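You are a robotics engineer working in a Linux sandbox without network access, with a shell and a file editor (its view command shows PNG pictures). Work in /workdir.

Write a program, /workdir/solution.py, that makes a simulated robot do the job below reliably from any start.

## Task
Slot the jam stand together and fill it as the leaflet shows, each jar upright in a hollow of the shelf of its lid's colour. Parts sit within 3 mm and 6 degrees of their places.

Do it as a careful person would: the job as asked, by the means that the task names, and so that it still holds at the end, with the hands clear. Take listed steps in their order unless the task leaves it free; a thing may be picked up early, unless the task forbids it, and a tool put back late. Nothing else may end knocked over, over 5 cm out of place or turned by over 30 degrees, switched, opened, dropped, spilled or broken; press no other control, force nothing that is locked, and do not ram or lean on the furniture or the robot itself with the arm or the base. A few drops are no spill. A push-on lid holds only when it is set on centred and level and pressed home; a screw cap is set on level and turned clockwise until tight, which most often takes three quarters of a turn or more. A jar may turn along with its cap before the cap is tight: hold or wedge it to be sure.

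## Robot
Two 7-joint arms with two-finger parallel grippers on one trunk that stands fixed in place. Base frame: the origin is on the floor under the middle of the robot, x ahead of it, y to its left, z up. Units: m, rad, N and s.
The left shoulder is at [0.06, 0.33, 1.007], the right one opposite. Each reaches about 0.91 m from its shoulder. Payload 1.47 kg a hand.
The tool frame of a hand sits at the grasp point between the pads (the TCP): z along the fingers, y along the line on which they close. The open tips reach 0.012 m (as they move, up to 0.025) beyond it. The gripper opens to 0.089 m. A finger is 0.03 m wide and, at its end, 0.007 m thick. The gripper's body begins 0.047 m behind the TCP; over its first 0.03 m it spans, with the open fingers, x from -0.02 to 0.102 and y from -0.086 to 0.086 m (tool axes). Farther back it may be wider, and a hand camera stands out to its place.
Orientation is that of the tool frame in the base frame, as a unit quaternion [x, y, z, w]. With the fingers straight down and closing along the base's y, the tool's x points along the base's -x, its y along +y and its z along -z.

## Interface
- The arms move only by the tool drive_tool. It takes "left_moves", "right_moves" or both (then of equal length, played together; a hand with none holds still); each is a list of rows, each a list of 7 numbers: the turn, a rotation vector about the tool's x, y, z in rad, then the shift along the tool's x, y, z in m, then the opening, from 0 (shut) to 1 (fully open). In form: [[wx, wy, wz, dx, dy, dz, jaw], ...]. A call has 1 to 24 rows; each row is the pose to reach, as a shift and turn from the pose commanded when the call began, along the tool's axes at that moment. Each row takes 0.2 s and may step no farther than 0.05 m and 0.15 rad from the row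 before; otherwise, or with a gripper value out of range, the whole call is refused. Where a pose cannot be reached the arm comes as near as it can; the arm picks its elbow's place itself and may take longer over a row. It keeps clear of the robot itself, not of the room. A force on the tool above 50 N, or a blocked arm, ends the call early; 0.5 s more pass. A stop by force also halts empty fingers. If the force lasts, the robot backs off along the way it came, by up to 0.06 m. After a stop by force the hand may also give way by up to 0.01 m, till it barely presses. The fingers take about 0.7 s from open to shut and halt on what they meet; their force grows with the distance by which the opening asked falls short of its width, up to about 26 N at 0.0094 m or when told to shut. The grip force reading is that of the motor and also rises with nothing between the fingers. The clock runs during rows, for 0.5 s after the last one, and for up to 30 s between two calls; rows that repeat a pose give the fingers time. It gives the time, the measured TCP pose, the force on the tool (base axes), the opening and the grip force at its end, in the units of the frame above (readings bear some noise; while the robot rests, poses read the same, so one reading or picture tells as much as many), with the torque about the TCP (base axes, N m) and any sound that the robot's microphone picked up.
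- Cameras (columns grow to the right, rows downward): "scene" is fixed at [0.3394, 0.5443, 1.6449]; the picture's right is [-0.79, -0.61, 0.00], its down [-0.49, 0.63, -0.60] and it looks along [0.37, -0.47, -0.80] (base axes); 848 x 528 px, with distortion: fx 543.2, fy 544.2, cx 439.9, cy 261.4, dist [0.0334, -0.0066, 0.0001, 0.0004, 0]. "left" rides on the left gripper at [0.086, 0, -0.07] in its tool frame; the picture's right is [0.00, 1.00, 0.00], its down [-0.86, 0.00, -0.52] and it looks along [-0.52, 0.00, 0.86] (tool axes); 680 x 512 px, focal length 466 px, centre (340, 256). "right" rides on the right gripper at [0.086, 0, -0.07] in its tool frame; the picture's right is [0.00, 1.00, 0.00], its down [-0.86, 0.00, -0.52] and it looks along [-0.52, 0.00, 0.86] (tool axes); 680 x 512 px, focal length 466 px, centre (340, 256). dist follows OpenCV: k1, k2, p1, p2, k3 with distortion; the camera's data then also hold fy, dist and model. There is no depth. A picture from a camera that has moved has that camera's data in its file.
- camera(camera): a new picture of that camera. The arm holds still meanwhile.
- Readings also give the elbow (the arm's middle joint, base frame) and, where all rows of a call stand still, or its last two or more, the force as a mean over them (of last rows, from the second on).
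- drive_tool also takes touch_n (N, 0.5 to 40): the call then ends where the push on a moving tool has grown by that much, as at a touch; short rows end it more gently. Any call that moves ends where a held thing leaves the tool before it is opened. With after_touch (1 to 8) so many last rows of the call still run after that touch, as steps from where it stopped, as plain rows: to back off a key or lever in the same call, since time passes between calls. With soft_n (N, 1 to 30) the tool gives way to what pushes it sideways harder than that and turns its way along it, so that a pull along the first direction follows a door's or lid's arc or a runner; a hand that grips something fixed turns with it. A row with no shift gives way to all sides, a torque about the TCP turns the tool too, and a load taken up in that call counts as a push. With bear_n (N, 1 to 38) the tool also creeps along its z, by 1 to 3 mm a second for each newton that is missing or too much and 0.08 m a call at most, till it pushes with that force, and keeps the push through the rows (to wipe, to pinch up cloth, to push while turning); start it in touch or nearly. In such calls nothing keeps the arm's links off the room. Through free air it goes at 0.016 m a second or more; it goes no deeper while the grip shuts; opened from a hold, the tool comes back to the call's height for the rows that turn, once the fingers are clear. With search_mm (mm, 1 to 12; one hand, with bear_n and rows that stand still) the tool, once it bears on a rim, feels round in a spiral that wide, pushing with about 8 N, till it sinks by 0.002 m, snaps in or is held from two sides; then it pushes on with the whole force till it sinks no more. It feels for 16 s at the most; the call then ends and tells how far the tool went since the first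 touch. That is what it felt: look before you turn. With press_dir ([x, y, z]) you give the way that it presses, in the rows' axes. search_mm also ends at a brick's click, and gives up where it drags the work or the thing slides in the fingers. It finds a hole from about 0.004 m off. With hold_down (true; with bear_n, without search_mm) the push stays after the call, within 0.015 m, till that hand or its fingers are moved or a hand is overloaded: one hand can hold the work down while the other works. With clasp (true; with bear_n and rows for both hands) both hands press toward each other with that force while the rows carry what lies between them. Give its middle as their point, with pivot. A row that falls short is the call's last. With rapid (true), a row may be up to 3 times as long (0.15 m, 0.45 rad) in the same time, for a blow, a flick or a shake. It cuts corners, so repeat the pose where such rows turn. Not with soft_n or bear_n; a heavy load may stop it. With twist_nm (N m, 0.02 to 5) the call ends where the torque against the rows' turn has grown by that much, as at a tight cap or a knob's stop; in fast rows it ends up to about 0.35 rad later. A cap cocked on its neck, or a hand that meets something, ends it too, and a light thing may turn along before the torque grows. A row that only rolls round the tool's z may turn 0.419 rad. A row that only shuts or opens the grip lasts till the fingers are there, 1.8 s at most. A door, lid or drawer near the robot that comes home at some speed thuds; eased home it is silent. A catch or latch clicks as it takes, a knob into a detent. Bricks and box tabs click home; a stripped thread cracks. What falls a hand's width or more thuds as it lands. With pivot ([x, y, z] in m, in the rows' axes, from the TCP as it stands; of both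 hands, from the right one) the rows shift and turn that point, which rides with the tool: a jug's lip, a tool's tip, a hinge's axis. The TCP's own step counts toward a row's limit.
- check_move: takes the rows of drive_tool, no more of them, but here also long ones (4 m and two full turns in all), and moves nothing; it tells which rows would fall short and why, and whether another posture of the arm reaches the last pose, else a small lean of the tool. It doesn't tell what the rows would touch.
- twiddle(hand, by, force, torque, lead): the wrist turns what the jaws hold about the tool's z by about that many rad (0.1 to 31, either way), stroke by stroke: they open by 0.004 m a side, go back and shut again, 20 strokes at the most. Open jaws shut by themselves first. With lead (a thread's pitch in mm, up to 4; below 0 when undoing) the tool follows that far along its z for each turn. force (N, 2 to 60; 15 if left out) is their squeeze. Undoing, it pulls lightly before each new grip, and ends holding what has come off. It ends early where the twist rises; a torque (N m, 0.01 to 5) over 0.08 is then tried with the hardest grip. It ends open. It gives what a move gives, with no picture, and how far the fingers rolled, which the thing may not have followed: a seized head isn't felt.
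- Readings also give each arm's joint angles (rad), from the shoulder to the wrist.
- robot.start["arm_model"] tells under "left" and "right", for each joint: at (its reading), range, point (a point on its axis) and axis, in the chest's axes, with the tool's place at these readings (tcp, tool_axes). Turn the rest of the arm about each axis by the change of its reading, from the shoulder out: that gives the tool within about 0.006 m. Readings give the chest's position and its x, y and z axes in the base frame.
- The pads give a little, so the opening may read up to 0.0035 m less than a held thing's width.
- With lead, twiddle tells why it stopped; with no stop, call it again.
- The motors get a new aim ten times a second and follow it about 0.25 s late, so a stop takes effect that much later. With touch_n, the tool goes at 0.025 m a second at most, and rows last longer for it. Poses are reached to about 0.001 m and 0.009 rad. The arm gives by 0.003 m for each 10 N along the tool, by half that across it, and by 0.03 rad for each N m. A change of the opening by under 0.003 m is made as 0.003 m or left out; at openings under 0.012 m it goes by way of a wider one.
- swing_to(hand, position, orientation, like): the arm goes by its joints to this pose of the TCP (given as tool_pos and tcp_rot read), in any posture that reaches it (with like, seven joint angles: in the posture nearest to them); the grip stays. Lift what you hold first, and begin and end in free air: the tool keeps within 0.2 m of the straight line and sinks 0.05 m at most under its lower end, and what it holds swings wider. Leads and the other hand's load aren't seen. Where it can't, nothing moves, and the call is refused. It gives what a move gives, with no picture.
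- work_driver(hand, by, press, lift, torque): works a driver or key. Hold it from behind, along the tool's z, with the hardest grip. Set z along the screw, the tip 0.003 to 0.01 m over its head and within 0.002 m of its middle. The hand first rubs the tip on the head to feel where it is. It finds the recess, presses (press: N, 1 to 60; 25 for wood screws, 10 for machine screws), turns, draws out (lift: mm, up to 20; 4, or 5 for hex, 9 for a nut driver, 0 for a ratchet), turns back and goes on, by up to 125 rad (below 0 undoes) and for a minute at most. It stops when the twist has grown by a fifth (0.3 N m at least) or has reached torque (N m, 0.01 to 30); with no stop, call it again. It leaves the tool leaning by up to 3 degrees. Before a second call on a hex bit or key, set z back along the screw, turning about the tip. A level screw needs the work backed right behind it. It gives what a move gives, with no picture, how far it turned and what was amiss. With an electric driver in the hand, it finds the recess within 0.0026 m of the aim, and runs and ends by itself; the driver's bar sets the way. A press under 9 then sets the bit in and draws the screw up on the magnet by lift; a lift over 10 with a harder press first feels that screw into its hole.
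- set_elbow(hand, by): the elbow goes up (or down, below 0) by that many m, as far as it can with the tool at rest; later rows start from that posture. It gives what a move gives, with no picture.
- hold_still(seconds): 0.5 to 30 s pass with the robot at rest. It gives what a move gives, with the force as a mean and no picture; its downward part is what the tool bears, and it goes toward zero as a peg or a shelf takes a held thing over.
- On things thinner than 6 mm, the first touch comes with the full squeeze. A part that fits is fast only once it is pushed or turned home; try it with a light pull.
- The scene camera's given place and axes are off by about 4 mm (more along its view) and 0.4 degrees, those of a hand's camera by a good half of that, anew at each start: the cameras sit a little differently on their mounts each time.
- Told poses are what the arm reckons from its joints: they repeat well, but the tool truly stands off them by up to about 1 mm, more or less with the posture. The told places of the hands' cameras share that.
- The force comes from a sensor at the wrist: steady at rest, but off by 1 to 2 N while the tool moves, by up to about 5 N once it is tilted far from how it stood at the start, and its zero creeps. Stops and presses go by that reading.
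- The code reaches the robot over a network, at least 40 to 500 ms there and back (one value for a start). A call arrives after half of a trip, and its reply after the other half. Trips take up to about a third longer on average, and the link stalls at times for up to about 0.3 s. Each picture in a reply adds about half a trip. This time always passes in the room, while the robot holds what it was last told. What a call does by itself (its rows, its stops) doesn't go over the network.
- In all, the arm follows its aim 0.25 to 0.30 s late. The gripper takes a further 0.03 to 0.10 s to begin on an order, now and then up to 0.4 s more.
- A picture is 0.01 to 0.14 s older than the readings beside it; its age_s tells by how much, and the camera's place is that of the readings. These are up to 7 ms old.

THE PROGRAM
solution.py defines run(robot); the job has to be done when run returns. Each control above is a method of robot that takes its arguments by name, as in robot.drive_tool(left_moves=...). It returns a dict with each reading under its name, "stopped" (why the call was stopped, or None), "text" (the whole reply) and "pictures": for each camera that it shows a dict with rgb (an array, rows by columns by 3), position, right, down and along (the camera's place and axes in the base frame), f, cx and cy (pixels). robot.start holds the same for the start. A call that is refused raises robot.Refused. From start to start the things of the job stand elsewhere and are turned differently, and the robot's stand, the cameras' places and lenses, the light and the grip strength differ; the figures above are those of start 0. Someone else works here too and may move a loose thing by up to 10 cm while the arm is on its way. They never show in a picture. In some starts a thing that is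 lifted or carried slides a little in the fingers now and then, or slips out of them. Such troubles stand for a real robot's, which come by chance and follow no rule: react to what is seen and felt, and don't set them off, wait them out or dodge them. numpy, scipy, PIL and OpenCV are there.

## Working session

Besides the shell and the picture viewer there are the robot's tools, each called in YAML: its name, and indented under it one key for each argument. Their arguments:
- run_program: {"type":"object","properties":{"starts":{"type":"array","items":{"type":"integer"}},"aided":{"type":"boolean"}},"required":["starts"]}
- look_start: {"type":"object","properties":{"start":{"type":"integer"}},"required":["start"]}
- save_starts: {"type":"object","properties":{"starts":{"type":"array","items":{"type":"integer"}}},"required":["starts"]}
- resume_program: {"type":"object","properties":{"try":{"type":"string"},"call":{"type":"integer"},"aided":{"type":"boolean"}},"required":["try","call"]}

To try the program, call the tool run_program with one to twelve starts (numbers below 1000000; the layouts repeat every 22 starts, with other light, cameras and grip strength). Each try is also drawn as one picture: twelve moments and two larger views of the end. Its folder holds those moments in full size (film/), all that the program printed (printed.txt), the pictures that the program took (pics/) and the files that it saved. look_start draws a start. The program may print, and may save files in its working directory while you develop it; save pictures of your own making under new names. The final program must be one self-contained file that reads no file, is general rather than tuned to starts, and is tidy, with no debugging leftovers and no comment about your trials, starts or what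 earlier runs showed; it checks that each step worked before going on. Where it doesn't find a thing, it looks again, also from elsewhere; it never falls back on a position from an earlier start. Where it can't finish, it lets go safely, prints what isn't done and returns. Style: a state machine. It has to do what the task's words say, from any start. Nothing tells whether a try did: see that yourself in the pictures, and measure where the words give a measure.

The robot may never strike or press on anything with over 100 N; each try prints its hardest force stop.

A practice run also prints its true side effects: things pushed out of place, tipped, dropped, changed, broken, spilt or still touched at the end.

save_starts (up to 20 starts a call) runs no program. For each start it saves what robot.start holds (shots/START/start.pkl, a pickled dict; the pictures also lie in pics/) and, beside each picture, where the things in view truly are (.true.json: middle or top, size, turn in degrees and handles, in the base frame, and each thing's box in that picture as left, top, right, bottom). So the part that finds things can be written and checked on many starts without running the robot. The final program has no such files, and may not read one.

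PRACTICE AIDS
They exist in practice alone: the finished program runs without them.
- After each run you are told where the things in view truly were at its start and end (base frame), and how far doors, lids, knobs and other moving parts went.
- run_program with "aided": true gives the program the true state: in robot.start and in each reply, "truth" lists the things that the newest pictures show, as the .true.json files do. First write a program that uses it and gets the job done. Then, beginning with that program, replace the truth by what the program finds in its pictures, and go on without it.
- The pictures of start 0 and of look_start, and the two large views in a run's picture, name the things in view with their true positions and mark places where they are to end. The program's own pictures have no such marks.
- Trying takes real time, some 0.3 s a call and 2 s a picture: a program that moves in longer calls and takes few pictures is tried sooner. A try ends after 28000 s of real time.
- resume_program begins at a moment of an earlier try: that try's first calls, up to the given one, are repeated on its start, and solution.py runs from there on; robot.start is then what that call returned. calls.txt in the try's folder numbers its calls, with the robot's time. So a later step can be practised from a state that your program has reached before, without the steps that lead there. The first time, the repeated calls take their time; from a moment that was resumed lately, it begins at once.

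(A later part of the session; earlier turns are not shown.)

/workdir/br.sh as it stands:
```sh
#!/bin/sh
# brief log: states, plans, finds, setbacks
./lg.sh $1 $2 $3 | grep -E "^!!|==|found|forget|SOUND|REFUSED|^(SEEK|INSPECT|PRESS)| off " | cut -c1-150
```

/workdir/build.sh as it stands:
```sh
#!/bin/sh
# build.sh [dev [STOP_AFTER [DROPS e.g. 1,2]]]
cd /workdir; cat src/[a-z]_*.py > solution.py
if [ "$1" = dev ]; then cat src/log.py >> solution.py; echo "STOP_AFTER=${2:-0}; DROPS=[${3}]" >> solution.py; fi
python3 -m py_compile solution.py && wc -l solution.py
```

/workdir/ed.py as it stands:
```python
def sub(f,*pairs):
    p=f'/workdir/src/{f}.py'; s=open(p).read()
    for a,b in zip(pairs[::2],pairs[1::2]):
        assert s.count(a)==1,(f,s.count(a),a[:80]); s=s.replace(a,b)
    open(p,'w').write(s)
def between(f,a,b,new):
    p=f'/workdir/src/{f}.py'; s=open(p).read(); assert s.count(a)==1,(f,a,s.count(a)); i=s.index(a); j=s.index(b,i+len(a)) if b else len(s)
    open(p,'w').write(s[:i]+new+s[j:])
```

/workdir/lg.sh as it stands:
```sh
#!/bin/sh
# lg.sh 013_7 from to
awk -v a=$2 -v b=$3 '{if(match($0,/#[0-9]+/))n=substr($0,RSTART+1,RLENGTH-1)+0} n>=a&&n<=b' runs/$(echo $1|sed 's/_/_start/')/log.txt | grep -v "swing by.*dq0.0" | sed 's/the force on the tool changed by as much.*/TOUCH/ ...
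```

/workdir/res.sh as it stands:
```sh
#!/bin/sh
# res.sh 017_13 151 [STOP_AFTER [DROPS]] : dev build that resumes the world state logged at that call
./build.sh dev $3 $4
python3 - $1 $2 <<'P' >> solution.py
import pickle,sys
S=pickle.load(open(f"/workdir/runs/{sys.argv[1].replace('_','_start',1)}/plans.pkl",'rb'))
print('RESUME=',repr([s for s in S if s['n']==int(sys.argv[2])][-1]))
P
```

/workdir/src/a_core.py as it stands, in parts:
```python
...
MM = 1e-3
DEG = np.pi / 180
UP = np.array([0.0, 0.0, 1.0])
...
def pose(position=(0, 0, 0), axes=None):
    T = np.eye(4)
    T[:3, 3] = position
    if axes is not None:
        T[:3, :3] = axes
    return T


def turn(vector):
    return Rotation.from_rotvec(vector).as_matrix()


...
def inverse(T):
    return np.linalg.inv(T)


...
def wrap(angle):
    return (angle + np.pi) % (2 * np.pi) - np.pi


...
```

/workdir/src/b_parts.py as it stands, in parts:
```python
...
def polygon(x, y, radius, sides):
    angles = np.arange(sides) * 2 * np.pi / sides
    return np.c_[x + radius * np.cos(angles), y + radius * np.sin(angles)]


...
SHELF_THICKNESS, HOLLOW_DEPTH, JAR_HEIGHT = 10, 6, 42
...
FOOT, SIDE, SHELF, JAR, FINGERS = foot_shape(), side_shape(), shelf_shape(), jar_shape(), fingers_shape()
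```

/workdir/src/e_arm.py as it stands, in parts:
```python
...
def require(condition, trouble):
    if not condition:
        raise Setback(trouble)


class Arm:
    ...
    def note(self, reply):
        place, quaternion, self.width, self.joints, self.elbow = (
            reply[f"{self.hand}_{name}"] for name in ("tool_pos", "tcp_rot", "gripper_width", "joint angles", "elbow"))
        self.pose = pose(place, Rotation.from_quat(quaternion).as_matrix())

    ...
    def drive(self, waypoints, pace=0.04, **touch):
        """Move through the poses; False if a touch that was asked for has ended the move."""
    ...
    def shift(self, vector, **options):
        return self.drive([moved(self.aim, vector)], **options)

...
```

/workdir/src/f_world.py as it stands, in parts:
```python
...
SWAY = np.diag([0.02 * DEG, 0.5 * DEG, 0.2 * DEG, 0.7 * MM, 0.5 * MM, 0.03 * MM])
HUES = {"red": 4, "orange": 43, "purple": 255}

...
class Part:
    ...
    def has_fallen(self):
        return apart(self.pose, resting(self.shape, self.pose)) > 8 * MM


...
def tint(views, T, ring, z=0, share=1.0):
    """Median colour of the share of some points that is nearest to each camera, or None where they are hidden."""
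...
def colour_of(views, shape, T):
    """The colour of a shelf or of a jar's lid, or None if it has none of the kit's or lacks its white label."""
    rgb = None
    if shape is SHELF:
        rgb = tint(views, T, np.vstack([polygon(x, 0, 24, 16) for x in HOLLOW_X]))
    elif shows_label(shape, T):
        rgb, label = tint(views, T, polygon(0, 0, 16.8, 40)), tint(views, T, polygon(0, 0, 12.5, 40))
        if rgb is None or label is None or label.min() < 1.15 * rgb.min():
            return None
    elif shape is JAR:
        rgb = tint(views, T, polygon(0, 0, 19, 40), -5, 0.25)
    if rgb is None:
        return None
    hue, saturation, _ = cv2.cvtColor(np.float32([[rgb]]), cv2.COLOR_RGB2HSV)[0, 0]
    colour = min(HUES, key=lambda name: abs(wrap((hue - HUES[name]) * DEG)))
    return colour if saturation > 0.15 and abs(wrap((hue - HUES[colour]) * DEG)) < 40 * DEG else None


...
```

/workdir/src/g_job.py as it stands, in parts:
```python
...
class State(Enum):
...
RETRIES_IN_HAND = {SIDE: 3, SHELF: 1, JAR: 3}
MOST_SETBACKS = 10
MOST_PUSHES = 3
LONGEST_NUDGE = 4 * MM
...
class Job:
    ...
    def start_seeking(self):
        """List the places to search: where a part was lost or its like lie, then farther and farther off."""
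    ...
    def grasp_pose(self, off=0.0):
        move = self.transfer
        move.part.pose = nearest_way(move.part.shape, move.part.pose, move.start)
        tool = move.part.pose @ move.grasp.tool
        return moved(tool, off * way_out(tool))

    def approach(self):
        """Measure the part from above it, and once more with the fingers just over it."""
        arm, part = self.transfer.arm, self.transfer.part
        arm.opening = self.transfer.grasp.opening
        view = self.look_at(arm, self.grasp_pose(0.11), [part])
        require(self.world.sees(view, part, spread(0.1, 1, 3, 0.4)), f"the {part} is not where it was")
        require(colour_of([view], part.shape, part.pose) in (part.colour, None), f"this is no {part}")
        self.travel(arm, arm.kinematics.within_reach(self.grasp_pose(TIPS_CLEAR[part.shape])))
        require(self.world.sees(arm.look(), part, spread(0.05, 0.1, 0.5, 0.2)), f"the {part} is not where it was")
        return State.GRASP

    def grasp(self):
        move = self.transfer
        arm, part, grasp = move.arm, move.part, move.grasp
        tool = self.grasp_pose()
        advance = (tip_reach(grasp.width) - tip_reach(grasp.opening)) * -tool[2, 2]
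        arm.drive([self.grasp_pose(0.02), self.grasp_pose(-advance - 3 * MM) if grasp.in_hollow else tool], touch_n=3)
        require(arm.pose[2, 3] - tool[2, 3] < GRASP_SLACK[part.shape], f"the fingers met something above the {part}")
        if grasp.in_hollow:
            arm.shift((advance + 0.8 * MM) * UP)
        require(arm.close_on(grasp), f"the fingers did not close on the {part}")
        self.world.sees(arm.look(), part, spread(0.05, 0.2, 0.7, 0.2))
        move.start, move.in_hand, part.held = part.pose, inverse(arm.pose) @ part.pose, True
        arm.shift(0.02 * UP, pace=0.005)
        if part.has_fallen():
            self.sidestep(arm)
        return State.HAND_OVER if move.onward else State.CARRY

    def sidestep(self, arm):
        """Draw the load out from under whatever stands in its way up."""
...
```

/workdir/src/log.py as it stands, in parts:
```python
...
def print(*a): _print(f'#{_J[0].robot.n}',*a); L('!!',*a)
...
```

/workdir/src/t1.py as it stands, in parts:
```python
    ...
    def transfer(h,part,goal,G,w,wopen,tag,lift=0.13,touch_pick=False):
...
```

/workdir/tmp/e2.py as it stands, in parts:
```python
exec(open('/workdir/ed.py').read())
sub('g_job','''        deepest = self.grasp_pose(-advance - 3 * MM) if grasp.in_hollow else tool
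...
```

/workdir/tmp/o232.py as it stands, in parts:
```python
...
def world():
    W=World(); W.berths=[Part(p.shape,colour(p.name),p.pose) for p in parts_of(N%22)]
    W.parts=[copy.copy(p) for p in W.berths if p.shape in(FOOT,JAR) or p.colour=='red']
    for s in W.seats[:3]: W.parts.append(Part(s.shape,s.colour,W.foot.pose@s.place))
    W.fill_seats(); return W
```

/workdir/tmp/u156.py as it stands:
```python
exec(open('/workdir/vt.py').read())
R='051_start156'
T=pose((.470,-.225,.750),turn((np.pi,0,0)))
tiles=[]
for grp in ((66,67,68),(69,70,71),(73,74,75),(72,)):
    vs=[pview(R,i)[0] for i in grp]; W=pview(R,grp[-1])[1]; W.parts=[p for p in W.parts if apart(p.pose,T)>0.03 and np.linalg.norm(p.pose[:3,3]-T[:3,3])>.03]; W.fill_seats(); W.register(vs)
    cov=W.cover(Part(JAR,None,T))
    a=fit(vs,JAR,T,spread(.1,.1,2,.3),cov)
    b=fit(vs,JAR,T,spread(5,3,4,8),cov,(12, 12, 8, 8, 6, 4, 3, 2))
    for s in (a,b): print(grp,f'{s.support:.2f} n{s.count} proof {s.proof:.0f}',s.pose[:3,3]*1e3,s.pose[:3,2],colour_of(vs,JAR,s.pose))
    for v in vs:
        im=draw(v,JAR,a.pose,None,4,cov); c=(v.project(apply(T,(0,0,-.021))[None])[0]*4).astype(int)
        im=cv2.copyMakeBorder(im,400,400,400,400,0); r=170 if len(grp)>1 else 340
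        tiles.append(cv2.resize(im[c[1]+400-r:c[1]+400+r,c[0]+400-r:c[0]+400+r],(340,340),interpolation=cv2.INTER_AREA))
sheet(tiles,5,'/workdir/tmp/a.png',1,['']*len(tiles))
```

```bash
cd /workdir && cat > tmp/e1.py <<'E'
exec(open('/workdir/ed.py').read())
sub('f_world','HUES = {"red": 4, "orange": 43, "purple": 255}','HUES = {"red": (-45, 23.5), "orange": (23.5, 83), "purple": (215, 315)}')
sub('f_world','''    """The colour of a shelf or of a jar's lid, or None if it has none of the kit's or lacks its white label."""
''','''    """The colour of a shelf or of a jar's lid, or None if it has none of the kit's or lacks its white label.

    A jar that stands on its lid is told by its jam, in the picture with the least glare.
    """
''')
sub('f_world','''    elif shape is JAR:
        rgb = tint(views, T, polygon(0, 0, 19, 40), -5, 0.25)
''','''    elif shape is JAR and T[2, 2] < -0.8:
        tints = [tint([view], T, polygon(0, 0, 10, 40), -JAR_HEIGHT) for view in views]
        rgb = min((rgb for rgb in tints if rgb is not None), key=sum, default=None)
    elif shape is JAR:
        rgb = tint(views, T, polygon(0, 0, 19, 40), -5, 0.25)
''')
sub('f_world','''    colour = min(HUES, key=lambda name: abs(wrap((hue - HUES[name]) * DEG)))
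    return colour if saturation > 0.15 and abs(wrap((hue - HUES[colour]) * DEG)) < 40 * DEG else None
''','''    colours = [colour for colour, (low, high) in HUES.items() if (hue - low) % 360 < high - low]
    return colours[0] if colours and saturation > 0.15 else None
''')
sub('g_job','''        require(colour_of([view], part.shape, part.pose) in (part.colour, None), f"this is no {part}")
''','''        colour = colour_of([view], part.shape, part.pose)
        require(colour in (part.colour, None) or part.has_fallen(), f"this is no {part}")
''')
sub('e_arm','''        place, quaternion, self.width, self.joints, self.elbow = (
            reply[f"{self.hand}_{name}"] for name in ("tool_pos", "tcp_rot", "gripper_width", "joint angles", "elbow"))
''','''        names = "tool_pos", "tcp_rot", "force", "gripper_width", "joint angles", "elbow"
        place, quaternion, self.force, self.width, self.joints, self.elbow = (
            reply[f"{self.hand}_{name}"] for name in names)
''')
sub('g_job','''        tool = self.grasp_pose()
        advance =''','''        tool, unladen = self.grasp_pose(), arm.force[2]
        advance =''')
sub('g_job','''        arm.shift(0.02 * UP, pace=0.005)
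        if part.has_fallen():
            self.sidestep(arm)
        return State.HAND_OVER if move.onward else State.CARRY
''','''        if part.shape is SHELF and part.has_fallen():
            self.work_loose(arm, unladen)
        arm.shift(0.02 * UP, pace=0.005)
        if part.has_fallen():
            self.sidestep(arm)
        return State.HAND_OVER if move.onward else State.CARRY

    def work_loose(self, arm, unladen):
        """Lift a shelf a little and, while a side hangs on it by a tab, rock it about its length."""
        in_hand = self.transfer.in_hand
        arm.shift(4 * MM * UP)
        for angle in (8 * DEG, 10 * DEG, 12 * DEG):
            if unladen - arm.force[2] > HEAVIEST_SHELF:
                rolls = (pose(axes=turn((way * angle, 0, 0))) for way in (1, -1, 0))
                arm.drive([arm.aim @ in_hand @ roll @ inverse(in_hand) for roll in rolls for _ in range(3)])
''')
sub('g_job','''MOST_SETBACKS = 10
''','''HEAVIEST_SHELF = 1.7
MOST_SETBACKS = 10
''')
E
python3 tmp/e1.py; grep -n "wrap(" src/[a-z]_*.py | head; python3 tmp/u156.py; cat tmp/seekall.py; cat src/d_plan.py | sed -n 1,140p
```

```text
src/a_core.py:72:def wrap(angle):
src/a_core.py:253:        q6 = wrap(side * np.arccos(np.clip(ratio, -1, 1)) - np.arctan2(rx, rz))
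src/a_core.py:262:        q1, q2, q3 = wrap(q1 + back * np.pi), np.where(back, -q2, q2), wrap(q3 + back * np.pi)
src/d_plan.py:154:    if tool[2, 2] > -0.2 or abs(wrap(heading_of(tool) - kinematics.bearing(tool[:3, 3]))) > 2.6:
src/d_plan.py:213:    away = [wrap(heading_of(T) - kinematics.bearing(T[:3, 3])) for T in ends]
src/f_world.py:180:        return turn(wrap(4 * yaw_of(self.foot.pose)) / 4 * UP) if self.foot else np.eye(3)
(66, 67, 68) 0.80 n214 proof 65 [ 469.1  -225.12  749.96] [ 0.  0. -1.] purple
(66, 67, 68) 0.77 n208 proof 56 [ 471.35 -226.8   749.79] [ 0.07 -0.05 -1.  ] purple
(69, 70, 71) 0.80 n276 proof 83 [ 469.25 -225.34  750.07] [ 0.  0. -1.] purple
(69, 70, 71) 0.84 n276 proof 93 [ 469.57 -225.17  750.05] [ 0.02  0.01 -1.  ] purple
(73, 74, 75) 0.83 n180 proof 59 [ 469.16 -224.99  749.87] [ 0.  0. -1.] purple
(73, 74, 75) 0.85 n190 proof 66 [ 469.3  -224.73  749.36] [ 0.01  0.01 -1.  ] purple
(72,) 0.87 n90 proof 33 [ 469.15 -224.88  749.81] [-0. -0. -1.] purple
(72,) 0.88 n71 proof 27 [ 466.87 -220.17  748.23] [-0.06  0.12 -0.99] purple
exec(open('/workdir/pl.py').read())
import re,resource
# replay logged SEEK states that found nothing
for R in sys.argv[1:]:
    R,*lim=R.split(':'); R=R.replace('_','_start'); L=open(f'runs/{R}/log.txt').read()
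    blocks=[b for b in re.split(r'\n(?=[A-Z_]+ #)',L) if b.startswith('SEEK') and 'found' not in b]
    for b in blocks[:int(lim[0]) if lim else None]:
        idx=[int(x) for x in re.findall(r' pic (\d+)',b)]
        if not idx or idx[-1]>=len(pics(R)): continue
        vs=[pview(R,i)[0] for i in idx]; v,W,P=pview(R,idx[-1]); W.fill_seats()
        A=sum(np.eye(3)-np.outer(v.camera[:3,2],v.camera[:3,2]) for v in vs)+1e-3*np.outer(UP,UP); c=np.linalg.solve(A,sum((np.eye(3)-np.outer(v.camera[:3,2],v.camera[:3,2]))@v.eye for v in vs)+1e-3*.78*UP)
        W.register(vs); n=len(W.parts); t0=time.time(); W.discover_anyhow(vs,around(c,.2)); out=[]
        for p in W.parts[n:]:
            m=apply(p.pose,(p.shape.edges.point.min(0)+p.shape.edges.point.max(0))/2)
            tr=[t for i in idx for t in pics(R)[i]['truth'] or [] if KINDS[p.shape] in t['name'].split()[-1]]
            out.append(f"{p} {m} off {min([np.linalg.norm(m-t['centre']) for t in tr]+[9])*1e3:.0f}")
        print(R,b[:10],idx,[KINDS[a] for a,_ in W.missing()],out,'%.0fs'%(time.time()-t0),resource.getrusage(0).ru_maxrss//1024,flush=True)
    _pc.clear()


# ---------------------------------------------------------------- grasps

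@dataclass(eq=False)
class Grasp:
    tool: np.ndarray        # the TCP in the part's frame
    opening: float          # to come down and to let go
    width: float            # what the shut gripper should read
    cost: float
    in_hollow: bool = False


def waterline(depth, lean):
    """How far ahead of its lowest corner, and how far behind it, a dipped pad passes through a top face."""
    return min(30 * np.cos(lean), depth / max(np.tan(lean), 1e-3)), depth * np.tan(lean)


def dipped(x, y, depth, width, heading, lean):
    """The TCP at which the pads dip `depth` under a top face, evenly about x, y (millimetres)."""
    axes, way = hand_down(heading, lean), np.copysign(1, lean)
    ahead, behind = waterline(depth, abs(lean))
    corner = apply(level(x, y, -depth, heading), (way * (behind - ahead) / 2, 0, 0)) * MM
    return pose(corner + axes @ (way * 15 * MM, 0, -tip_reach(width * MM)), axes)


def side_grasps():
    """Across the thickness, best deep down and near the middle; else by the ends of the middle tab."""
    for way, lean, y, depth in itertools.product((-1, 1), (0, 15, 30, 45, 60), (-60, -25, 8, 35, 60), (20, 30, 40)):
        axes = hand_down(way * np.pi / 2, lean * DEG)
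        z = max(z for colour, z in STEP_Z.items() if y > STEP_Y[colour] - 31) - depth
        tool = pose(np.array([0, y, z + 8]) * MM - (tip_reach(9 * MM) - 8 * MM) * axes[:, 2], axes)
        if z > 15 and hand_boxes(20 * MM).at(tool).clearance(SIDE.boxes) > 5 * MM:
            cost = ((y - 10) / 60) ** 2 + ((lean - 20) / 60) ** 2 + (40 - depth) / 60 + 0.1 * (way > 0)
            yield Grasp(tool, 20 * MM, 9 * MM, cost)
    for heading, lean in itertools.product((0, np.pi), np.array([15, 30, 45]) * DEG):
        axes = hand_down(heading, lean)
        tips = (STEP_Z["orange"] + 1.2 + 4.5 * np.tan(lean)) * MM * UP
        yield Grasp(pose(tips - tip_reach(22 * MM) * axes[:, 2], axes), 30 * MM, 22 * MM, 0.8 + lean ** 2)


def fallen_side_grasps():
    """From either face: by the top step, aslant so that it can be stood up, or from edge to edge."""
    for way in (-1, 1):
        face = pose((way * 4.5 * MM, 0, 0), np.array([(0, 0, 1), (0, -way, 0), (way, 0, 0)]).T)
        for heading, lean in ((np.pi, 60), (np.pi, 45), (np.pi, 30), (np.pi, 15), (0, -25), (0, -15)):
            tool = face @ dipped(82 if lean != 60 else 84, -way * 61, 7, 61, heading, lean * DEG)
            yield Grasp(tool, 69 * MM, 61 * MM, 1.5 + ((45 - abs(lean)) / 40) ** 2)
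        for heading, lean in itertools.product((-np.pi / 2, np.pi / 2), np.array([0, 20, 40]) * DEG):
            for z, y, width, cost in ((40, 0, 80, 1.0), (32.5, -28, 65, 1.3), (20, -61, 64, 2.0)):
                tool = face @ dipped(z, -way * y, 7, width, heading, lean)
                if pad_boxes((width + 8) * MM).at(tool).clearance(SIDE.boxes) > MM:
                    yield Grasp(tool, (width + 8) * MM, width * MM, cost + lean ** 2)


def shelf_grasps():
    """Across the width; else by the wall in front of a hollow, or, least firmly, from one hollow to another."""
    for heading, lean in itertools.product((0, np.pi), np.array([0, 20, 30, 42, 55]) * DEG):
        for x in (-58, -29, 0, 29, 58):
            yield Grasp(dipped(x, 0, 8.5, 58, heading, lean), 70 * MM, 58 * MM, (x / 70) ** 2 + 0.5 * lean ** 2)
        wall = 10 if lean else 16
        pinches = [(x, wall / 2 - 29, wall, heading, 0.3 + 1.2 * lean + (x / 40) ** 2) for x in HOLLOW_X]
        spans = [(0, 79, 3 + lean)] if lean else [(-29, 31.5, 0.6), (29, 31.5, 0.6)]
        pinches += [(x, 0, width, heading + np.pi / 2, cost) for x, width, cost in spans]
        for x, y, width, way, cost in pinches:
            yield Grasp(dipped(x, y, 5.2, width, way, lean), min(width + 12, 86) * MM, width * MM, cost, True)


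def fallen_shelf_grasps():
    """Across the width or the thickness, from corner to corner or, at worst, by the wall beyond a slot."""
    ways = [(180, 5, 8.5, 58, 0), (-90, 29, 20, 10, 0.5), *((roll, -3, 8.5, 58, 3) for roll in (-20, 20, 160, 200))]
    for roll, top, depth, width, cost in ways:
        face = pose(-SHELF_THICKNESS / 2 * MM * UP, turn((roll * DEG, 0, 0))) @ pose(top * MM * UP)
        for x, heading, lean in itertools.product((-70, -30, 30, 70), (0, np.pi), np.array([0, 25, 45]) * DEG):
            yield Grasp(face @ dipped(x, 0, depth, width, heading, lean), (width + 12) * MM, width * MM,
                        cost + (x / 70) ** 2 + 0.5 * lean ** 2)
    for face, heading in itertools.product((np.eye(4), SHELF_UNDERSIDE), (-np.pi / 2, np.pi / 2)):
        for lean in (-np.pi / 4, np.pi / 4):
            yield Grasp(face @ dipped(105.6, 0, 8.5, 8.8, heading, lean), 12.2 * MM, 8.8 * MM, 6)


def round_jar(depth, lean, beyond):
    """The TCP with the tips that far beyond the point of a jar's axis at a depth (millimetres, degrees)."""
    axes = hand_down(0, lean * DEG)
    return pose(-depth * MM * UP - (tip_reach(38 * MM) - beyond * MM) * axes[:, 2], axes)


def jar_grasps():
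    """By the lid; a fallen jar from any side or from end to end, in a tight spot with the very tips."""
    for lean in (10, 20, 30, 40, 50):
        yield Grasp(round_jar(12, lean, 12), 47 * MM, 37.5 * MM, ((lean - 20) / 50) ** 2)
    for depth, lean in itertools.product((6, 20, 33), range(-160, 181, 20)):
        if 8 < depth + 6 * np.cos(lean * DEG) < 30 or 60 < abs(lean) < 120:
            yield Grasp(round_jar(depth, lean, 6), 47 * MM, 37.5 * MM, 2)
    for depth, lean in itertools.product((2, 21, 41), (75, 90, 105)):
        yield Grasp(round_jar(depth, lean, 3), 43 * MM, 37.5 * MM, 4)
    for roll in (-np.pi / 2, np.pi / 2):
        yield Grasp(round_jar(JAR_HEIGHT / 2, 90, 4) @ level(0, 0, 0, roll), 51 * MM, JAR_HEIGHT * MM, 2.5)


GRASPS = {SIDE: [*side_grasps(), *fallen_side_grasps()], SHELF: [*shelf_grasps(), *fallen_shelf_grasps()],
          JAR: list(jar_grasps())}
SYMMETRY = {FOOT: 1, SIDE: 1, SHELF: 2, JAR: 24}


@dataclass(eq=False)
class Push:
    """A way to move one spot of a seated part with the shut fingers; all in the part's frame."""
    spot: np.ndarray
    way: np.ndarray
    tools: list             # TCP poses that stand off by PUSH_GAP
    slack: float            # how far off the spot may be left


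PUSH_GAP = 3 * MM


def pushes(tops, sunk, half_length):
    """Down on the top spots, and sideways level with the first; at the ends or in the hollows (millimetres)."""
    def tools(x, y, z, depth, headings):
        return [level(0, 0, z * MM) @ dipped(x, y, depth, 0, heading * DEG, lean * DEG)
                for heading in headings for lean in (0, 20, 40)]

    off = PUSH_GAP / MM
    for x, y, z in tops:
        down = tools(x, y, z + sunk + off, sunk, range(0, 360, 45))
        down += tools(np.copysign(half_length, x), y, z + 0.5 + off, 0.5, (-90, 90)) if x else []
        yield Push(np.array([x, y, z]) * MM, -UP, down, 1.2 * MM)
    _, y, z = tops[0]
    for way in (-1, 1):
        sideways = tools(-way * (half_length + 7 + off), y, z, 5.5, (-90, 90))
        sideways += [dipped(x + way * (18.7 - off - sum(waterline(4.5, lean)) / 2), y, 4.5, 0, np.pi * (way > 0), lean)
                     for x, _, _ in tops for lean in (20 * DEG, 35 * DEG) if x]
        yield Push(np.array([0, y, z]) * MM, np.array([way, 0, 0]), sideways, 1.5 * MM)


PUSHES = {SIDE: list(pushes([(0, STEP_Y[c], STEP_Z[c] + STEM + CROWN) for c in ("purple", "red")], 0.5, 4.5)),
          SHELF: list(pushes([(x, 0, 0) for x in HOLLOW_X[::2]], HOLLOW_DEPTH, 110))}
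```

```bash
cd /workdir; ./br.sh 051_159 355 700 | grep -v " off " | cut -c1-130| head -50; ./br.sh 051_191 396 470 | grep -v " off " | cut -c1-130; ./res.sh 051_183 144 4
```

```text
  #359 SOUND ['heard: thud']
!! CARRY: the part left the fingers
     forget purple jar [679.3 -266.4 968.5]
SEEK #361 t728
     found purple jar at[687.5 -262.3 769.5] z[100.0 -1.3 1.0]
  == purple jar right cost 5.1 lean 90 at[-19.9 0.0 -21.0] w42 from[687.6 -262.2 769.4] to[554.7 -109.4 1166.8] PASS lean 40 at[-7
  == purple jar right cost 0.6 lean 10 at[-2.1 -0.0 -0.3] w38 from[704.3 -318.3 797.6] to[641.4 -184.4 908.6] 
  == orange jar right cost 0.4 lean 10 at[-2.1 -0.0 -0.3] w38 from[649.1 -316.6 797.8] to[712.1 -139.4 880.8] 
!! APPROACH: the orange jar is not where it was
     forget orange jar [648.9 -316.7 797.7]
SEEK #442 t912
     found orange jar at[662.7 -350.1 797.9] z[0.1 -0.1 100.0]
  == orange jar right cost 0.4 lean 20 at[-4.1 -0.0 -0.8] w38 from[662.7 -350.1 797.8] to[655.9 -125.3 880.9] 
!! CARRY: the part left the fingers
     forget orange jar [659.5 -203.6 985.9]
SEEK #462 t982
     found orange jar at[635.6 -325.3 773.7] z[36.3 93.2 0.1]
  == orange jar right cost 0.9 lean 30 at[-5.9 -0.0 -1.7] w38 from[593.3 -370.0 797.1] to[592.0 -430.0 797.0] RELAY
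  == orange jar right cost 5.3 lean 90 at[-19.9 0.0 -21.0] w42 from[635.6 -325.4 773.6] to[556.5 -110.6 1167.7] PASS lean 50 at[-9
  == orange jar right cost 0.7 lean 10 at[-2.1 -0.0 -0.3] w38 from[593.4 -428.9 797.4] to[656.7 -125.4 881.0] 
  == orange jar right cost 1.0 lean 10 at[-2.1 -0.0 -0.3] w38 from[699.9 -434.0 797.8] to[599.5 -111.9 881.0] 
  #570 SOUND ['heard: thud']
!! CARRY: the part left the fingers
     forget orange jar [663.0 -314.8 985.8]
SEEK #572 t1229
     found orange jar at[665.9 -388.9 750.2] z[7.1 -13.7 -98.8]
     forget red jar [595.3 -315.0 797.6]
SEEK #580 t1248
SEEK #588 t1294
SEEK #596 t1343
SEEK #605 t1392
SEEK #614 t1444
SEEK #623 t1494
  == orange jar right cost 4.9 lean 180 at[-0.0 -0.0 -50.9] w38 from[665.2 -388.4 749.4] to[547.2 -94.6 1158.4] PASS lean 10 at[-2
!! APPROACH: the orange jar is not where it was
     forget orange jar [665.2 -388.4 749.4]
SEEK #638 t1585
     found red jar at[658.1 -410.0 773.9] z[-25.5 -96.7 1.8]
     found orange jar at[662.2 -329.3 773.6] z[53.3 -84.6 -1.5]
  == orange jar right cost 2.6 lean 60 at[-15.5 -0.0 2.9] w38 from[662.4 -329.1 773.4] to[599.7 -111.4 880.9] 
!! APPROACH: the orange jar is not where it was
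     forget orange jar [667.0 -326.3 774.0]
SEEK #654 t1650
     found orange jar at[663.0 -329.4 774.1] z[59.8 -80.1 0.9]
  == orange jar right cost 2.8 lean 60 at[15.5 -0.0 2.9] w38 from[663.0 -329.4 774.0] to[599.6 -111.8 880.6] 
  == red jar right cost 3.8 lean 60 at[15.5 -0.0 2.9] w38 from[658.0 -409.9 773.7] to[726.5 -81.9 851.5] 
  #700 SOUND ['heard: thud']
  #396 SOUND ['heard: thud']
!! CARRY: the part left the fingers
     forget orange jar [548.1 -524.3 986.3]
SEEK #398 t856
     found orange jar at[501.9 -596.3 774.3] z[47.7 87.9 0.6]
     forget red jar [464.4 -645.3 798.1]
     found red jar at[452.9 -667.2 798.1] z[-0.1 1.3 100.0]
  == orange jar right cost 5.5 lean 100 at[-17.6 -0.0 -36.1] w38 from[501.9 -596.3 774.3] to[502.8 -632.6 774.3] RELAY
!! CHECK: the orange jar is not where it was put
     forget orange jar [502.8 -632.6 774.3]
SEEK #435 t959
     found orange jar at[499.5 -636.2 781.5] z[46.2 -86.1 21.2]
  == orange jar right cost 2.3 lean 50 at[-9.1 -0.0 -4.4] w38 from[499.5 -636.3 781.5] to[634.2 -393.8 880.6] 
  #445 REFUSED swing_to it found no way there; nothing moved
  #448 REFUSED swing_to it found no way there; nothing moved
!! APPROACH: the place is out of reach
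     forget orange jar [499.5 -636.3 781.5]
SEEK #449 t1009
     found orange jar at[499.5 -636.1 781.6] z[45.9 -86.2 21.6]
  == orange jar right cost 2.6 lean 50 at[-9.1 -0.0 -4.4] w38 from[499.5 -636.2 781.6] to[634.1 -393.7 880.7] 
2299 solution.py
```

resume_program:
  try: "051_start183"
  call: 144
  aided: true

```text
start 183: the program ran to its end; ended at 348 s after 52 calls; force stops 0; side effects: none; picture: runs/054_start183/film.png
truly, at the start (base frame, m): slate foot middle [0.609, 0.018, 0.76], turned -78.0 degrees; stepped side middle [0.563, 0.256, 0.815], turned -88.0 degrees; stepped side middle [0.565, 0.211, 0.815], turned -88.0 degrees; red jar shelf middle [0.556, 0.423, 0.768], turned 2.0 degrees; red jam jar middle [0.572, -0.167, 0.776], turned -77.0 degrees; red jam jar middle [0.652, -0.267, 0.776], turned -117.0 degrees; red jam jar middle [0.691, -0.198, 0.776], turned -157.0 degrees; orange jar shelf middle [0.553, 0.511, 0.768], turned 2.0 degrees; orange jam jar middle [0.586, -0.223, 0.776], turned -37.0 degrees; orange jam jar middle [0.625, -0.155, 0.776], turned -77.0 degrees; orange jam jar middle [0.704, -0.255, 0.776], turned -117.0 degrees; purple jar shelf middle [0.56, 0.336, 0.768], turned 2.0 degrees; purple jam jar middle [0.599, -0.28, 0.776], turned 3.0 degrees; purple jam jar middle [0.638, -0.211, 0.776], turned -37.0 degrees; purple jam jar middle [0.678, -0.142, 0.776], turned -77.0 degrees; rimmed jar board middle [0.638, -0.211, 0.756], turned -77.0 degrees
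truly, at the end (base frame, m): slate foot middle [0.609, 0.018, 0.76], turned -78.0 degrees; stepped side middle [0.59, 0.112, 0.817], turned -78.0 degrees; stepped side middle [0.629, -0.076, 0.817], turned -78.0 degrees; red jar shelf middle [0.556, 0.423, 0.768], turned 2.0 degrees; red jam jar middle [0.572, -0.167, 0.776], turned -77.0 degrees; red jam jar middle [0.652, -0.267, 0.776], turned -117.0 degrees; red jam jar middle [0.691, -0.198, 0.776], turned -157.0 degrees; orange jar shelf middle [0.61, 0.017, 0.839], turned 102.0 degrees; orange jam jar middle [0.586, -0.223, 0.776], turned -37.0 degrees; orange jam jar middle [0.625, -0.155, 0.776], turned -77.0 degrees; orange jam jar middle [0.704, -0.255, 0.776], turned -117.0 degrees; purple jar shelf middle [0.669, 0.03, 0.867], turned -79.0 degrees; purple jam jar middle [0.599, -0.28, 0.776], turned 3.0 degrees; purple jam jar middle [0.638, -0.211, 0.776], turned -37.0 degrees; purple jam jar middle [0.678, -0.142, 0.776], turned -77.0 degrees; copper hopper middle [0.301, -0.792, 0.773], turned 148.0 degrees
#49 Not done: still to be put in: red shelf, purple jar, purple jar, purple jar, orange jar, orange jar, orange jar, red jar, red jar, red jar
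#50 t 348.0 MB 151
```

```bash
cd /workdir && ./lg.sh 054_183 8 24 | cut -c1-110 | grep -v "fit"; grep -n "^PLAN" runs/051_start156/log.txt | sed -n 7,10p; ./res.sh 051_156 296 8; python3 - <<'E'
import re
s=open('/workdir/solution.py').read()
i=s.rindex('RESUME=')
R=eval(s[i+7:])
R['parts']=[p for p in R['parts'] if not (p[0]=='jar' and p[2][2][2]<0)]
s=s[:i]+'RESUME='+repr(R)+'''
_plan=Job.plan
def plan0(self):
    if not self.world.lost:
        self.world.lost.append(Part(JAR,'purple',pose((.387,-.219,.98)))); return self.start_seeking()
    return _plan(self)
Job.survey=plan0
'''
open('/workdir/solution.py','w').write(s.replace("def plan0(self):\n","def plan0(self):\n    self._state='seek'\n"))
E
```

```text
  #9 pic 0 right
  #10 t285 r n9  at[592.9 -15.1 892.6] err[0.1 -0.6 0.4] F[-0.6 0.5 -0.1] w43.2  [0.8 0.4 -0.3 2.0 -0.1 0.4 0.
  #11 pic 1 right
GRASP #11 t285
  #12 t287 r n2 T3 at[592.3 -14.7 867.9] err[-0.5 0.4 2.3] F[-0.9 0.0 0.5] w43.2  TOUCH
  #13 t288 r n1  at[592.6 -14.9 870.2] err[-0.2 0.2 0.4] F[-0.5 0.5 -0.5] w43.2  
  #14 t289 r n2  at[592.6 -14.9 870.3] err[-0.2 0.2 0.5] F[-0.8 0.6 -0.4] w31.2  
  #15 pic 2 right
  #16 t290 r n1  at[592.6 -15.4 871.6] err[-0.2 -0.3 -2.2] F[-1.0 0.7 -4.1] w31.2  
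  #17 t293 r n9  at[593.0 -15.4 873.3] err[0.2 -0.3 -0.5] F[0.0 0.5 -2.5] w31.2  [0.8 0.4 -0.3 2.0 -0.1 0.4 0.
  #18 t296 r n9  at[593.1 -15.6 873.8] err[0.3 -0.5 0.0] F[-0.6 0.7 -1.1] w31.2  [0.8 0.4 -0.2 2.0 -0.1 0.4 0.
  #19 t298 r n1  at[592.5 -14.8 894.0] err[-0.3 0.3 0.2] F[-0.5 0.5 -1.3] w31.2  
  #20 t298 r n1 T3 at[592.6 -15.0 893.7] err[-0.2 0.1 -0.1] F[-0.5 0.5 -1.2] w31.2  
CARRY #20 t298
  #21 t301 r n8  at[609.9 -10.3 924.7] err[0.2 0.8 0.2] F[-0.4 0.6 -0.6] w31.2  
  #23 pic 3 right
SEAT #23 t302
  #24 t304 r n6  at[610.1 -12.0 888.3] home[-5.2 -1.2 24.6] F[-0.4 0.5 -1.0] w31.2  
421:PLAN #234 t451
466:PLAN #262 t501
563:PLAN #296 t601
609:PLAN #311 t659
2299 solution.py
```

resume_program:
  try: "051_start156"
  call: 296
  aided: true

```text
start 156: the program ran to its end; ended at 804 s after 93 calls; force stops 0; side effects: none; picture: runs/055_start156/film.png
truly, at the start (base frame, m): slate foot middle [0.404, -0.063, 0.76], turned -81.0 degrees; stepped side middle [0.342, 0.152, 0.815], turned -92.0 degrees; stepped side middle [0.34, 0.107, 0.815], turned -92.0 degrees; red jar shelf middle [0.347, 0.32, 0.768], turned -2.0 degrees; red jam jar middle [0.287, -0.256, 0.776], turned -89.0 degrees; red jam jar middle [0.343, -0.371, 0.776], turned -129.0 degrees; red jam jar middle [0.396, -0.312, 0.776], turned -169.0 degrees; orange jar shelf middle [0.349, 0.408, 0.768], turned -2.0 degrees; orange jam jar middle [0.288, -0.314, 0.776], turned -49.0 degrees; orange jam jar middle [0.341, -0.255, 0.776], turned -89.0 degrees; orange jam jar middle [0.397, -0.37, 0.776], turned -129.0 degrees; purple jar shelf middle [0.344, 0.232, 0.768], turned -2.0 degrees; purple jam jar middle [0.289, -0.372, 0.776], turned -9.0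 degrees; purple jam jar middle [0.342, -0.313, 0.776], turned -49.0 degrees; purple jam jar middle [0.395, -0.254, 0.776], turned -89.0 degrees; rimmed jar board middle [0.342, -0.313, 0.756], turned -89.0 degrees
truly, at the end (base frame, m): slate foot middle [0.404, -0.063, 0.76], turned -82.0 degrees; stepped side middle [0.418, -0.158, 0.816], turned -82.0 degrees; stepped side middle [0.39, 0.032, 0.817], turned -81.0 degrees; red jar shelf middle [0.344, -0.072, 0.811], turned -81.0 degrees; red jam jar middle [0.287, -0.256, 0.776], turned -89.0 degrees; red jam jar middle [0.344, -0.37, 0.776], turned -129.0 degrees; red jam jar middle [0.396, -0.312, 0.776], turned -169.0 degrees; orange jar shelf middle [0.404, -0.063, 0.839], turned -82.0 degrees; orange jam jar middle [0.289, -0.313, 0.776], turned -49.0 degrees; orange jam jar middle [0.341, -0.255, 0.776], turned -89.0 degrees; orange jam jar middle [0.397, -0.37, 0.776], turned -129.0 degrees; purple jar shelf middle [0.465, -0.055, 0.867], turned -82.0 degrees; purple jam jar middle [0.473, -0.113, 0.887], turned -30.0 degrees; purple jam jar middle [0.465, -0.055, 0.887], turned -75.0 degrees; purple jam jar middle [0.457, 0.002, 0.887], turned -96.0 degrees
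#15 APPROACH: the purple jar is not where it was
#90 Not done: still to be put in: orange jar, orange jar, orange jar, red jar, red jar, red jar
#91 t 803.3 MB 293
```

```bash
cd /workdir && ./lg.sh 055_156 0 45 | grep -vE "fit (stand|shelf|side)|swing by" | grep -vE "fit jar n[34]" | cut -c1-140 | head -60
```

```text
SEEK #2 t603
  #3 t607 r n17  at[350.1 -358.4 993.9] err[0.3 0.5 -0.3] F[0.0 -0.5 0.1] w88.9  [0.7 -1.9 -1.1 2.8 -0.8 1.2 0.2]
  #4 pic 0 right
  #5 t609 r n4  at[349.6 -359.0 1100.5] err[-0.2 -0.1 0.5] F[0.1 -0.2 -0.2] w88.9  
  #7 t614 r n10  at[366.2 -204.2 991.0] err[-0.3 0.1 -0.1] F[0.1 -0.6 -0.2] w88.9  [1.4 -1.1 -0.7 2.7 -1.0 1.3 0.9]
  #8 pic 1 right
  #9 t617 r n12  at[311.9 -107.2 1001.1] err[-0.4 -0.0 0.3] F[-0.1 -0.5 0.0] w88.9  [1.6 -0.6 -0.3 2.6 -0.9 1.4 1.1]
  #10 pic 2 right
     found purple jar at[471.2 -226.8 749.7] z[6.5 -5.0 -99.7]
     fit jar n244 s0.81 d[-5.0 0.3 -0.0 0.1 0.1 0.1]
     fit jar n208 s0.77 d[-2.3 1.6 -0.1 0.1 0.1 0.0]
     fit jar n242 s0.81 d[-2.2 -0.4 -0.0 0.0 -0.0 -0.0]
     fit jar n208 s0.77 d[-1.7 0.0 -0.1 0.0 0.1 0.0]
PLAN #10 t617
  == purple jar right cost 4.0 lean 140 at[-11.5 -0.0 -46.7] w38 from[471.3 -226.9 749.7] to[456.7 -39.4 1162.4] PASS lean 20 at[-4.1 -0.0 -
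APPROACH #10 t617
  #11 t648 r n21  at[519.7 -223.8 907.0] err[-0.5 -0.1 -0.0] F[0.0 0.3 -0.2] w47.5  [0.7 0.8 -0.9 1.4 0.6 1.9 0.1]
  #13 pic 3 right
     fit jar n91 s0.68 d[-0.2 0.0 -0.8 1.1 0.8 0.0]
  #14 t652 r n10  at[478.2 -225.3 838.6] err[-0.6 -0.4 -0.3] F[0.2 0.0 -0.1] w47.5  [0.8 0.7 -0.9 1.7 0.6 1.6 0.0]
  #15 pic 4 right
     fit jar n94 s0.47 d[-0.0 -0.0 -0.0 0.5 0.2 -0.2]
!! APPROACH: the purple jar is not where it was
RECOVER #15 t652
  #16 t654 r n2  at[478.2 -225.0 838.9] err[-0.6 -0.1 -0.0] F[0.0 0.1 0.0] w47.5  
  #17 t655 r n3  at[478.8 -224.9 919.2] err[-0.0 0.0 0.3] F[-0.1 0.4 -0.2] w47.5  
     forget purple jar [470.5 -225.9 749.5]
SEEK #17 t655
  #18 t660 r n21  at[431.9 -362.8 995.5] err[-0.8 0.6 -0.2] F[0.1 0.1 0.0] w88.9  [0.7 -1.1 -1.1 2.7 -0.4 0.7 -0.1]
  #19 pic 5 right
  #20 t664 r n14  at[425.0 -225.9 984.9] err[-1.1 -0.4 -0.4] F[0.1 0.2 0.0] w88.9  [0.6 -0.7 -0.3 2.8 -0.6 0.5 0.5]
  #21 pic 6 right
  #22 t667 r n12  at[394.2 -111.5 999.4] err[-0.6 0.2 0.1] F[0.1 0.1 0.1] w88.9  [0.6 -0.4 0.3 2.5 -0.8 1.0 0.9]
  #23 pic 7 right
     found purple jar at[469.2 -223.7 748.4] z[0.5 3.6 -99.9]
     fit jar n165 s0.90 d[3.1 0.6 0.0 -0.1 0.0 -0.1]
     fit jar n238 s0.83 d[-0.2 2.0 -0.0 -0.1 0.0 -0.1]
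     fit jar n182 s0.84 d[0.1 0.5 -0.0 0.0 -0.0 -0.0]
     fit jar n166 s0.91 d[0.1 -0.2 0.0 0.0 -0.0 0.0]
     fit jar n238 s0.84 d[-0.5 -0.2 0.0 -0.0 -0.0 -0.0]
     fit jar n182 s0.85 d[-0.3 -0.2 0.0 0.0 0.0 0.1]
PLAN #23 t667
  == purple jar right cost 4.0 lean 160 at[-6.1 -0.0 -49.8] w38 from[469.3 -223.7 748.4] to[456.5 -38.1 1158.6] PASS lean 20 at[-4.1 -0.0 -0
APPROACH #23 t667
  #25 t700 r n18  at[472.2 -231.9 907.8] err[-0.2 -0.1 -0.2] F[-0.2 0.4 0.0] w47.3  [0.3 0.1 -0.2 2.1 0.3 1.3 0.5]
  #27 pic 8 right
     fit jar n90 s0.75 d[0.3 -0.2 0.8 0.2 0.1 -0.1]
  #28 t703 r n8  at[473.1 -229.5 840.3] err[-0.3 0.1 0.2] F[0.1 0.0 0.6] w47.3  
  #29 pic 9 right
     fit jar n92 s0.65 d[0.1 -0.0 0.0 0.7 -0.3 -0.2]
GRASP #29 t703
  #30 t706 r n2 T3 at[472.9 -228.5 798.1] err[-0.5 -0.2 -0.3] F[-0.1 0.1 -0.1] w47.3  
  #31 t707 r n2  at[472.9 -228.6 798.5] err[-0.5 -0.3 0.1] F[-0.2 0.2 0.8] w37.2  
  #32 pic 10 right
     fit jar n69 s0.61 d[0.0 0.1 -0.0 -0.0 -1.2 -0.5]
  #33 t709 r n1  at[473.2 -228.5 818.5] err[-0.2 -0.2 0.1] F[0.0 -0.1 -0.7] w37.2  
  #34 t710 r n1 T3 at[473.3 -228.4 818.4] err[-0.1 -0.1 0.0] F[0.1 0.0 -1.0] w37.2  
HAND_OVER #34 t710
  #35 t712 r n10  at[472.7 -228.8 1099.6] err[-0.7 -0.5 -0.4] F[0.3 0.0 -0.8] w37.2  [0.3 0.0 -0.2 1.6 0.2 1.8 0.6]
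  #36 t714 l n2  at[329.8 580.5 1150.1] err[-0.1 0.1 0.0] F[-0.4 0.5 0.8] w46.9  
```

```bash
cd /workdir && ./build.sh && mkdir -p old/src_056 && cp src/*.py old/src_056/; awk 'length>120' solution.py; grep -nE "truth|pickle|DROPS|open\(|STOP_AFTER|start [0-9]|run [0-9]" solution.py; python3 -m pyflakes solution.py 2>&1 | head; python3 - <<'E'
import ast,re,collections
s=open('/workdir/solution.py').read(); t=ast.parse(s)
names=set()
for n in ast.walk(t):
    if isinstance(n,(ast.FunctionDef,ast.ClassDef)): names.add(n.name)
for n in t.body:
    if isinstance(n,ast.Assign):
        for x in ast.walk(n.targets[0]):
            if isinstance(x,ast.Name): names.add(x.id)
print([n for n in names if len(re.findall(r'\b'+n+r'\b',s))<2])
E
head -30 solution.py; md5sum solution.py
```

```text
2195 solution.py
python3.13: No module named pyflakes
['release', 'approach', 'recover', 'check', 'press', 'finish', 'plan', 'hand_over', 'inspect', 'survey', '__str__', 'seek', 'gauge']
"""Slots the jam stand together and fills it: sides, then shelves from the top down, then jars by colour.

The hand cameras find and measure the parts by fitting edge models of them. A planner picks the arm and
the grasp for each part, and the state machine `Job` takes it, seats it by feel, checks the result,
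trues up the stand, and searches anew for whatever has been moved or has slipped out of the fingers.
"""
import contextlib
import copy
import itertools
from collections import Counter
from dataclasses import dataclass, replace
from enum import Enum, auto

import cv2
import numpy as np
from scipy.spatial.transform import Rotation

MM = 1e-3
DEG = np.pi / 180
UP = np.array([0.0, 0.0, 1.0])


# ---------------------------------------------------------------- poses (4 x 4)

def pose(position=(0, 0, 0), axes=None):
    T = np.eye(4)
    T[:3, 3] = position
    if axes is not None:
        T[:3, :3] = axes
    return T
7b83b8c2c939cdef1c3d504e2b6f5e80  solution.py
```

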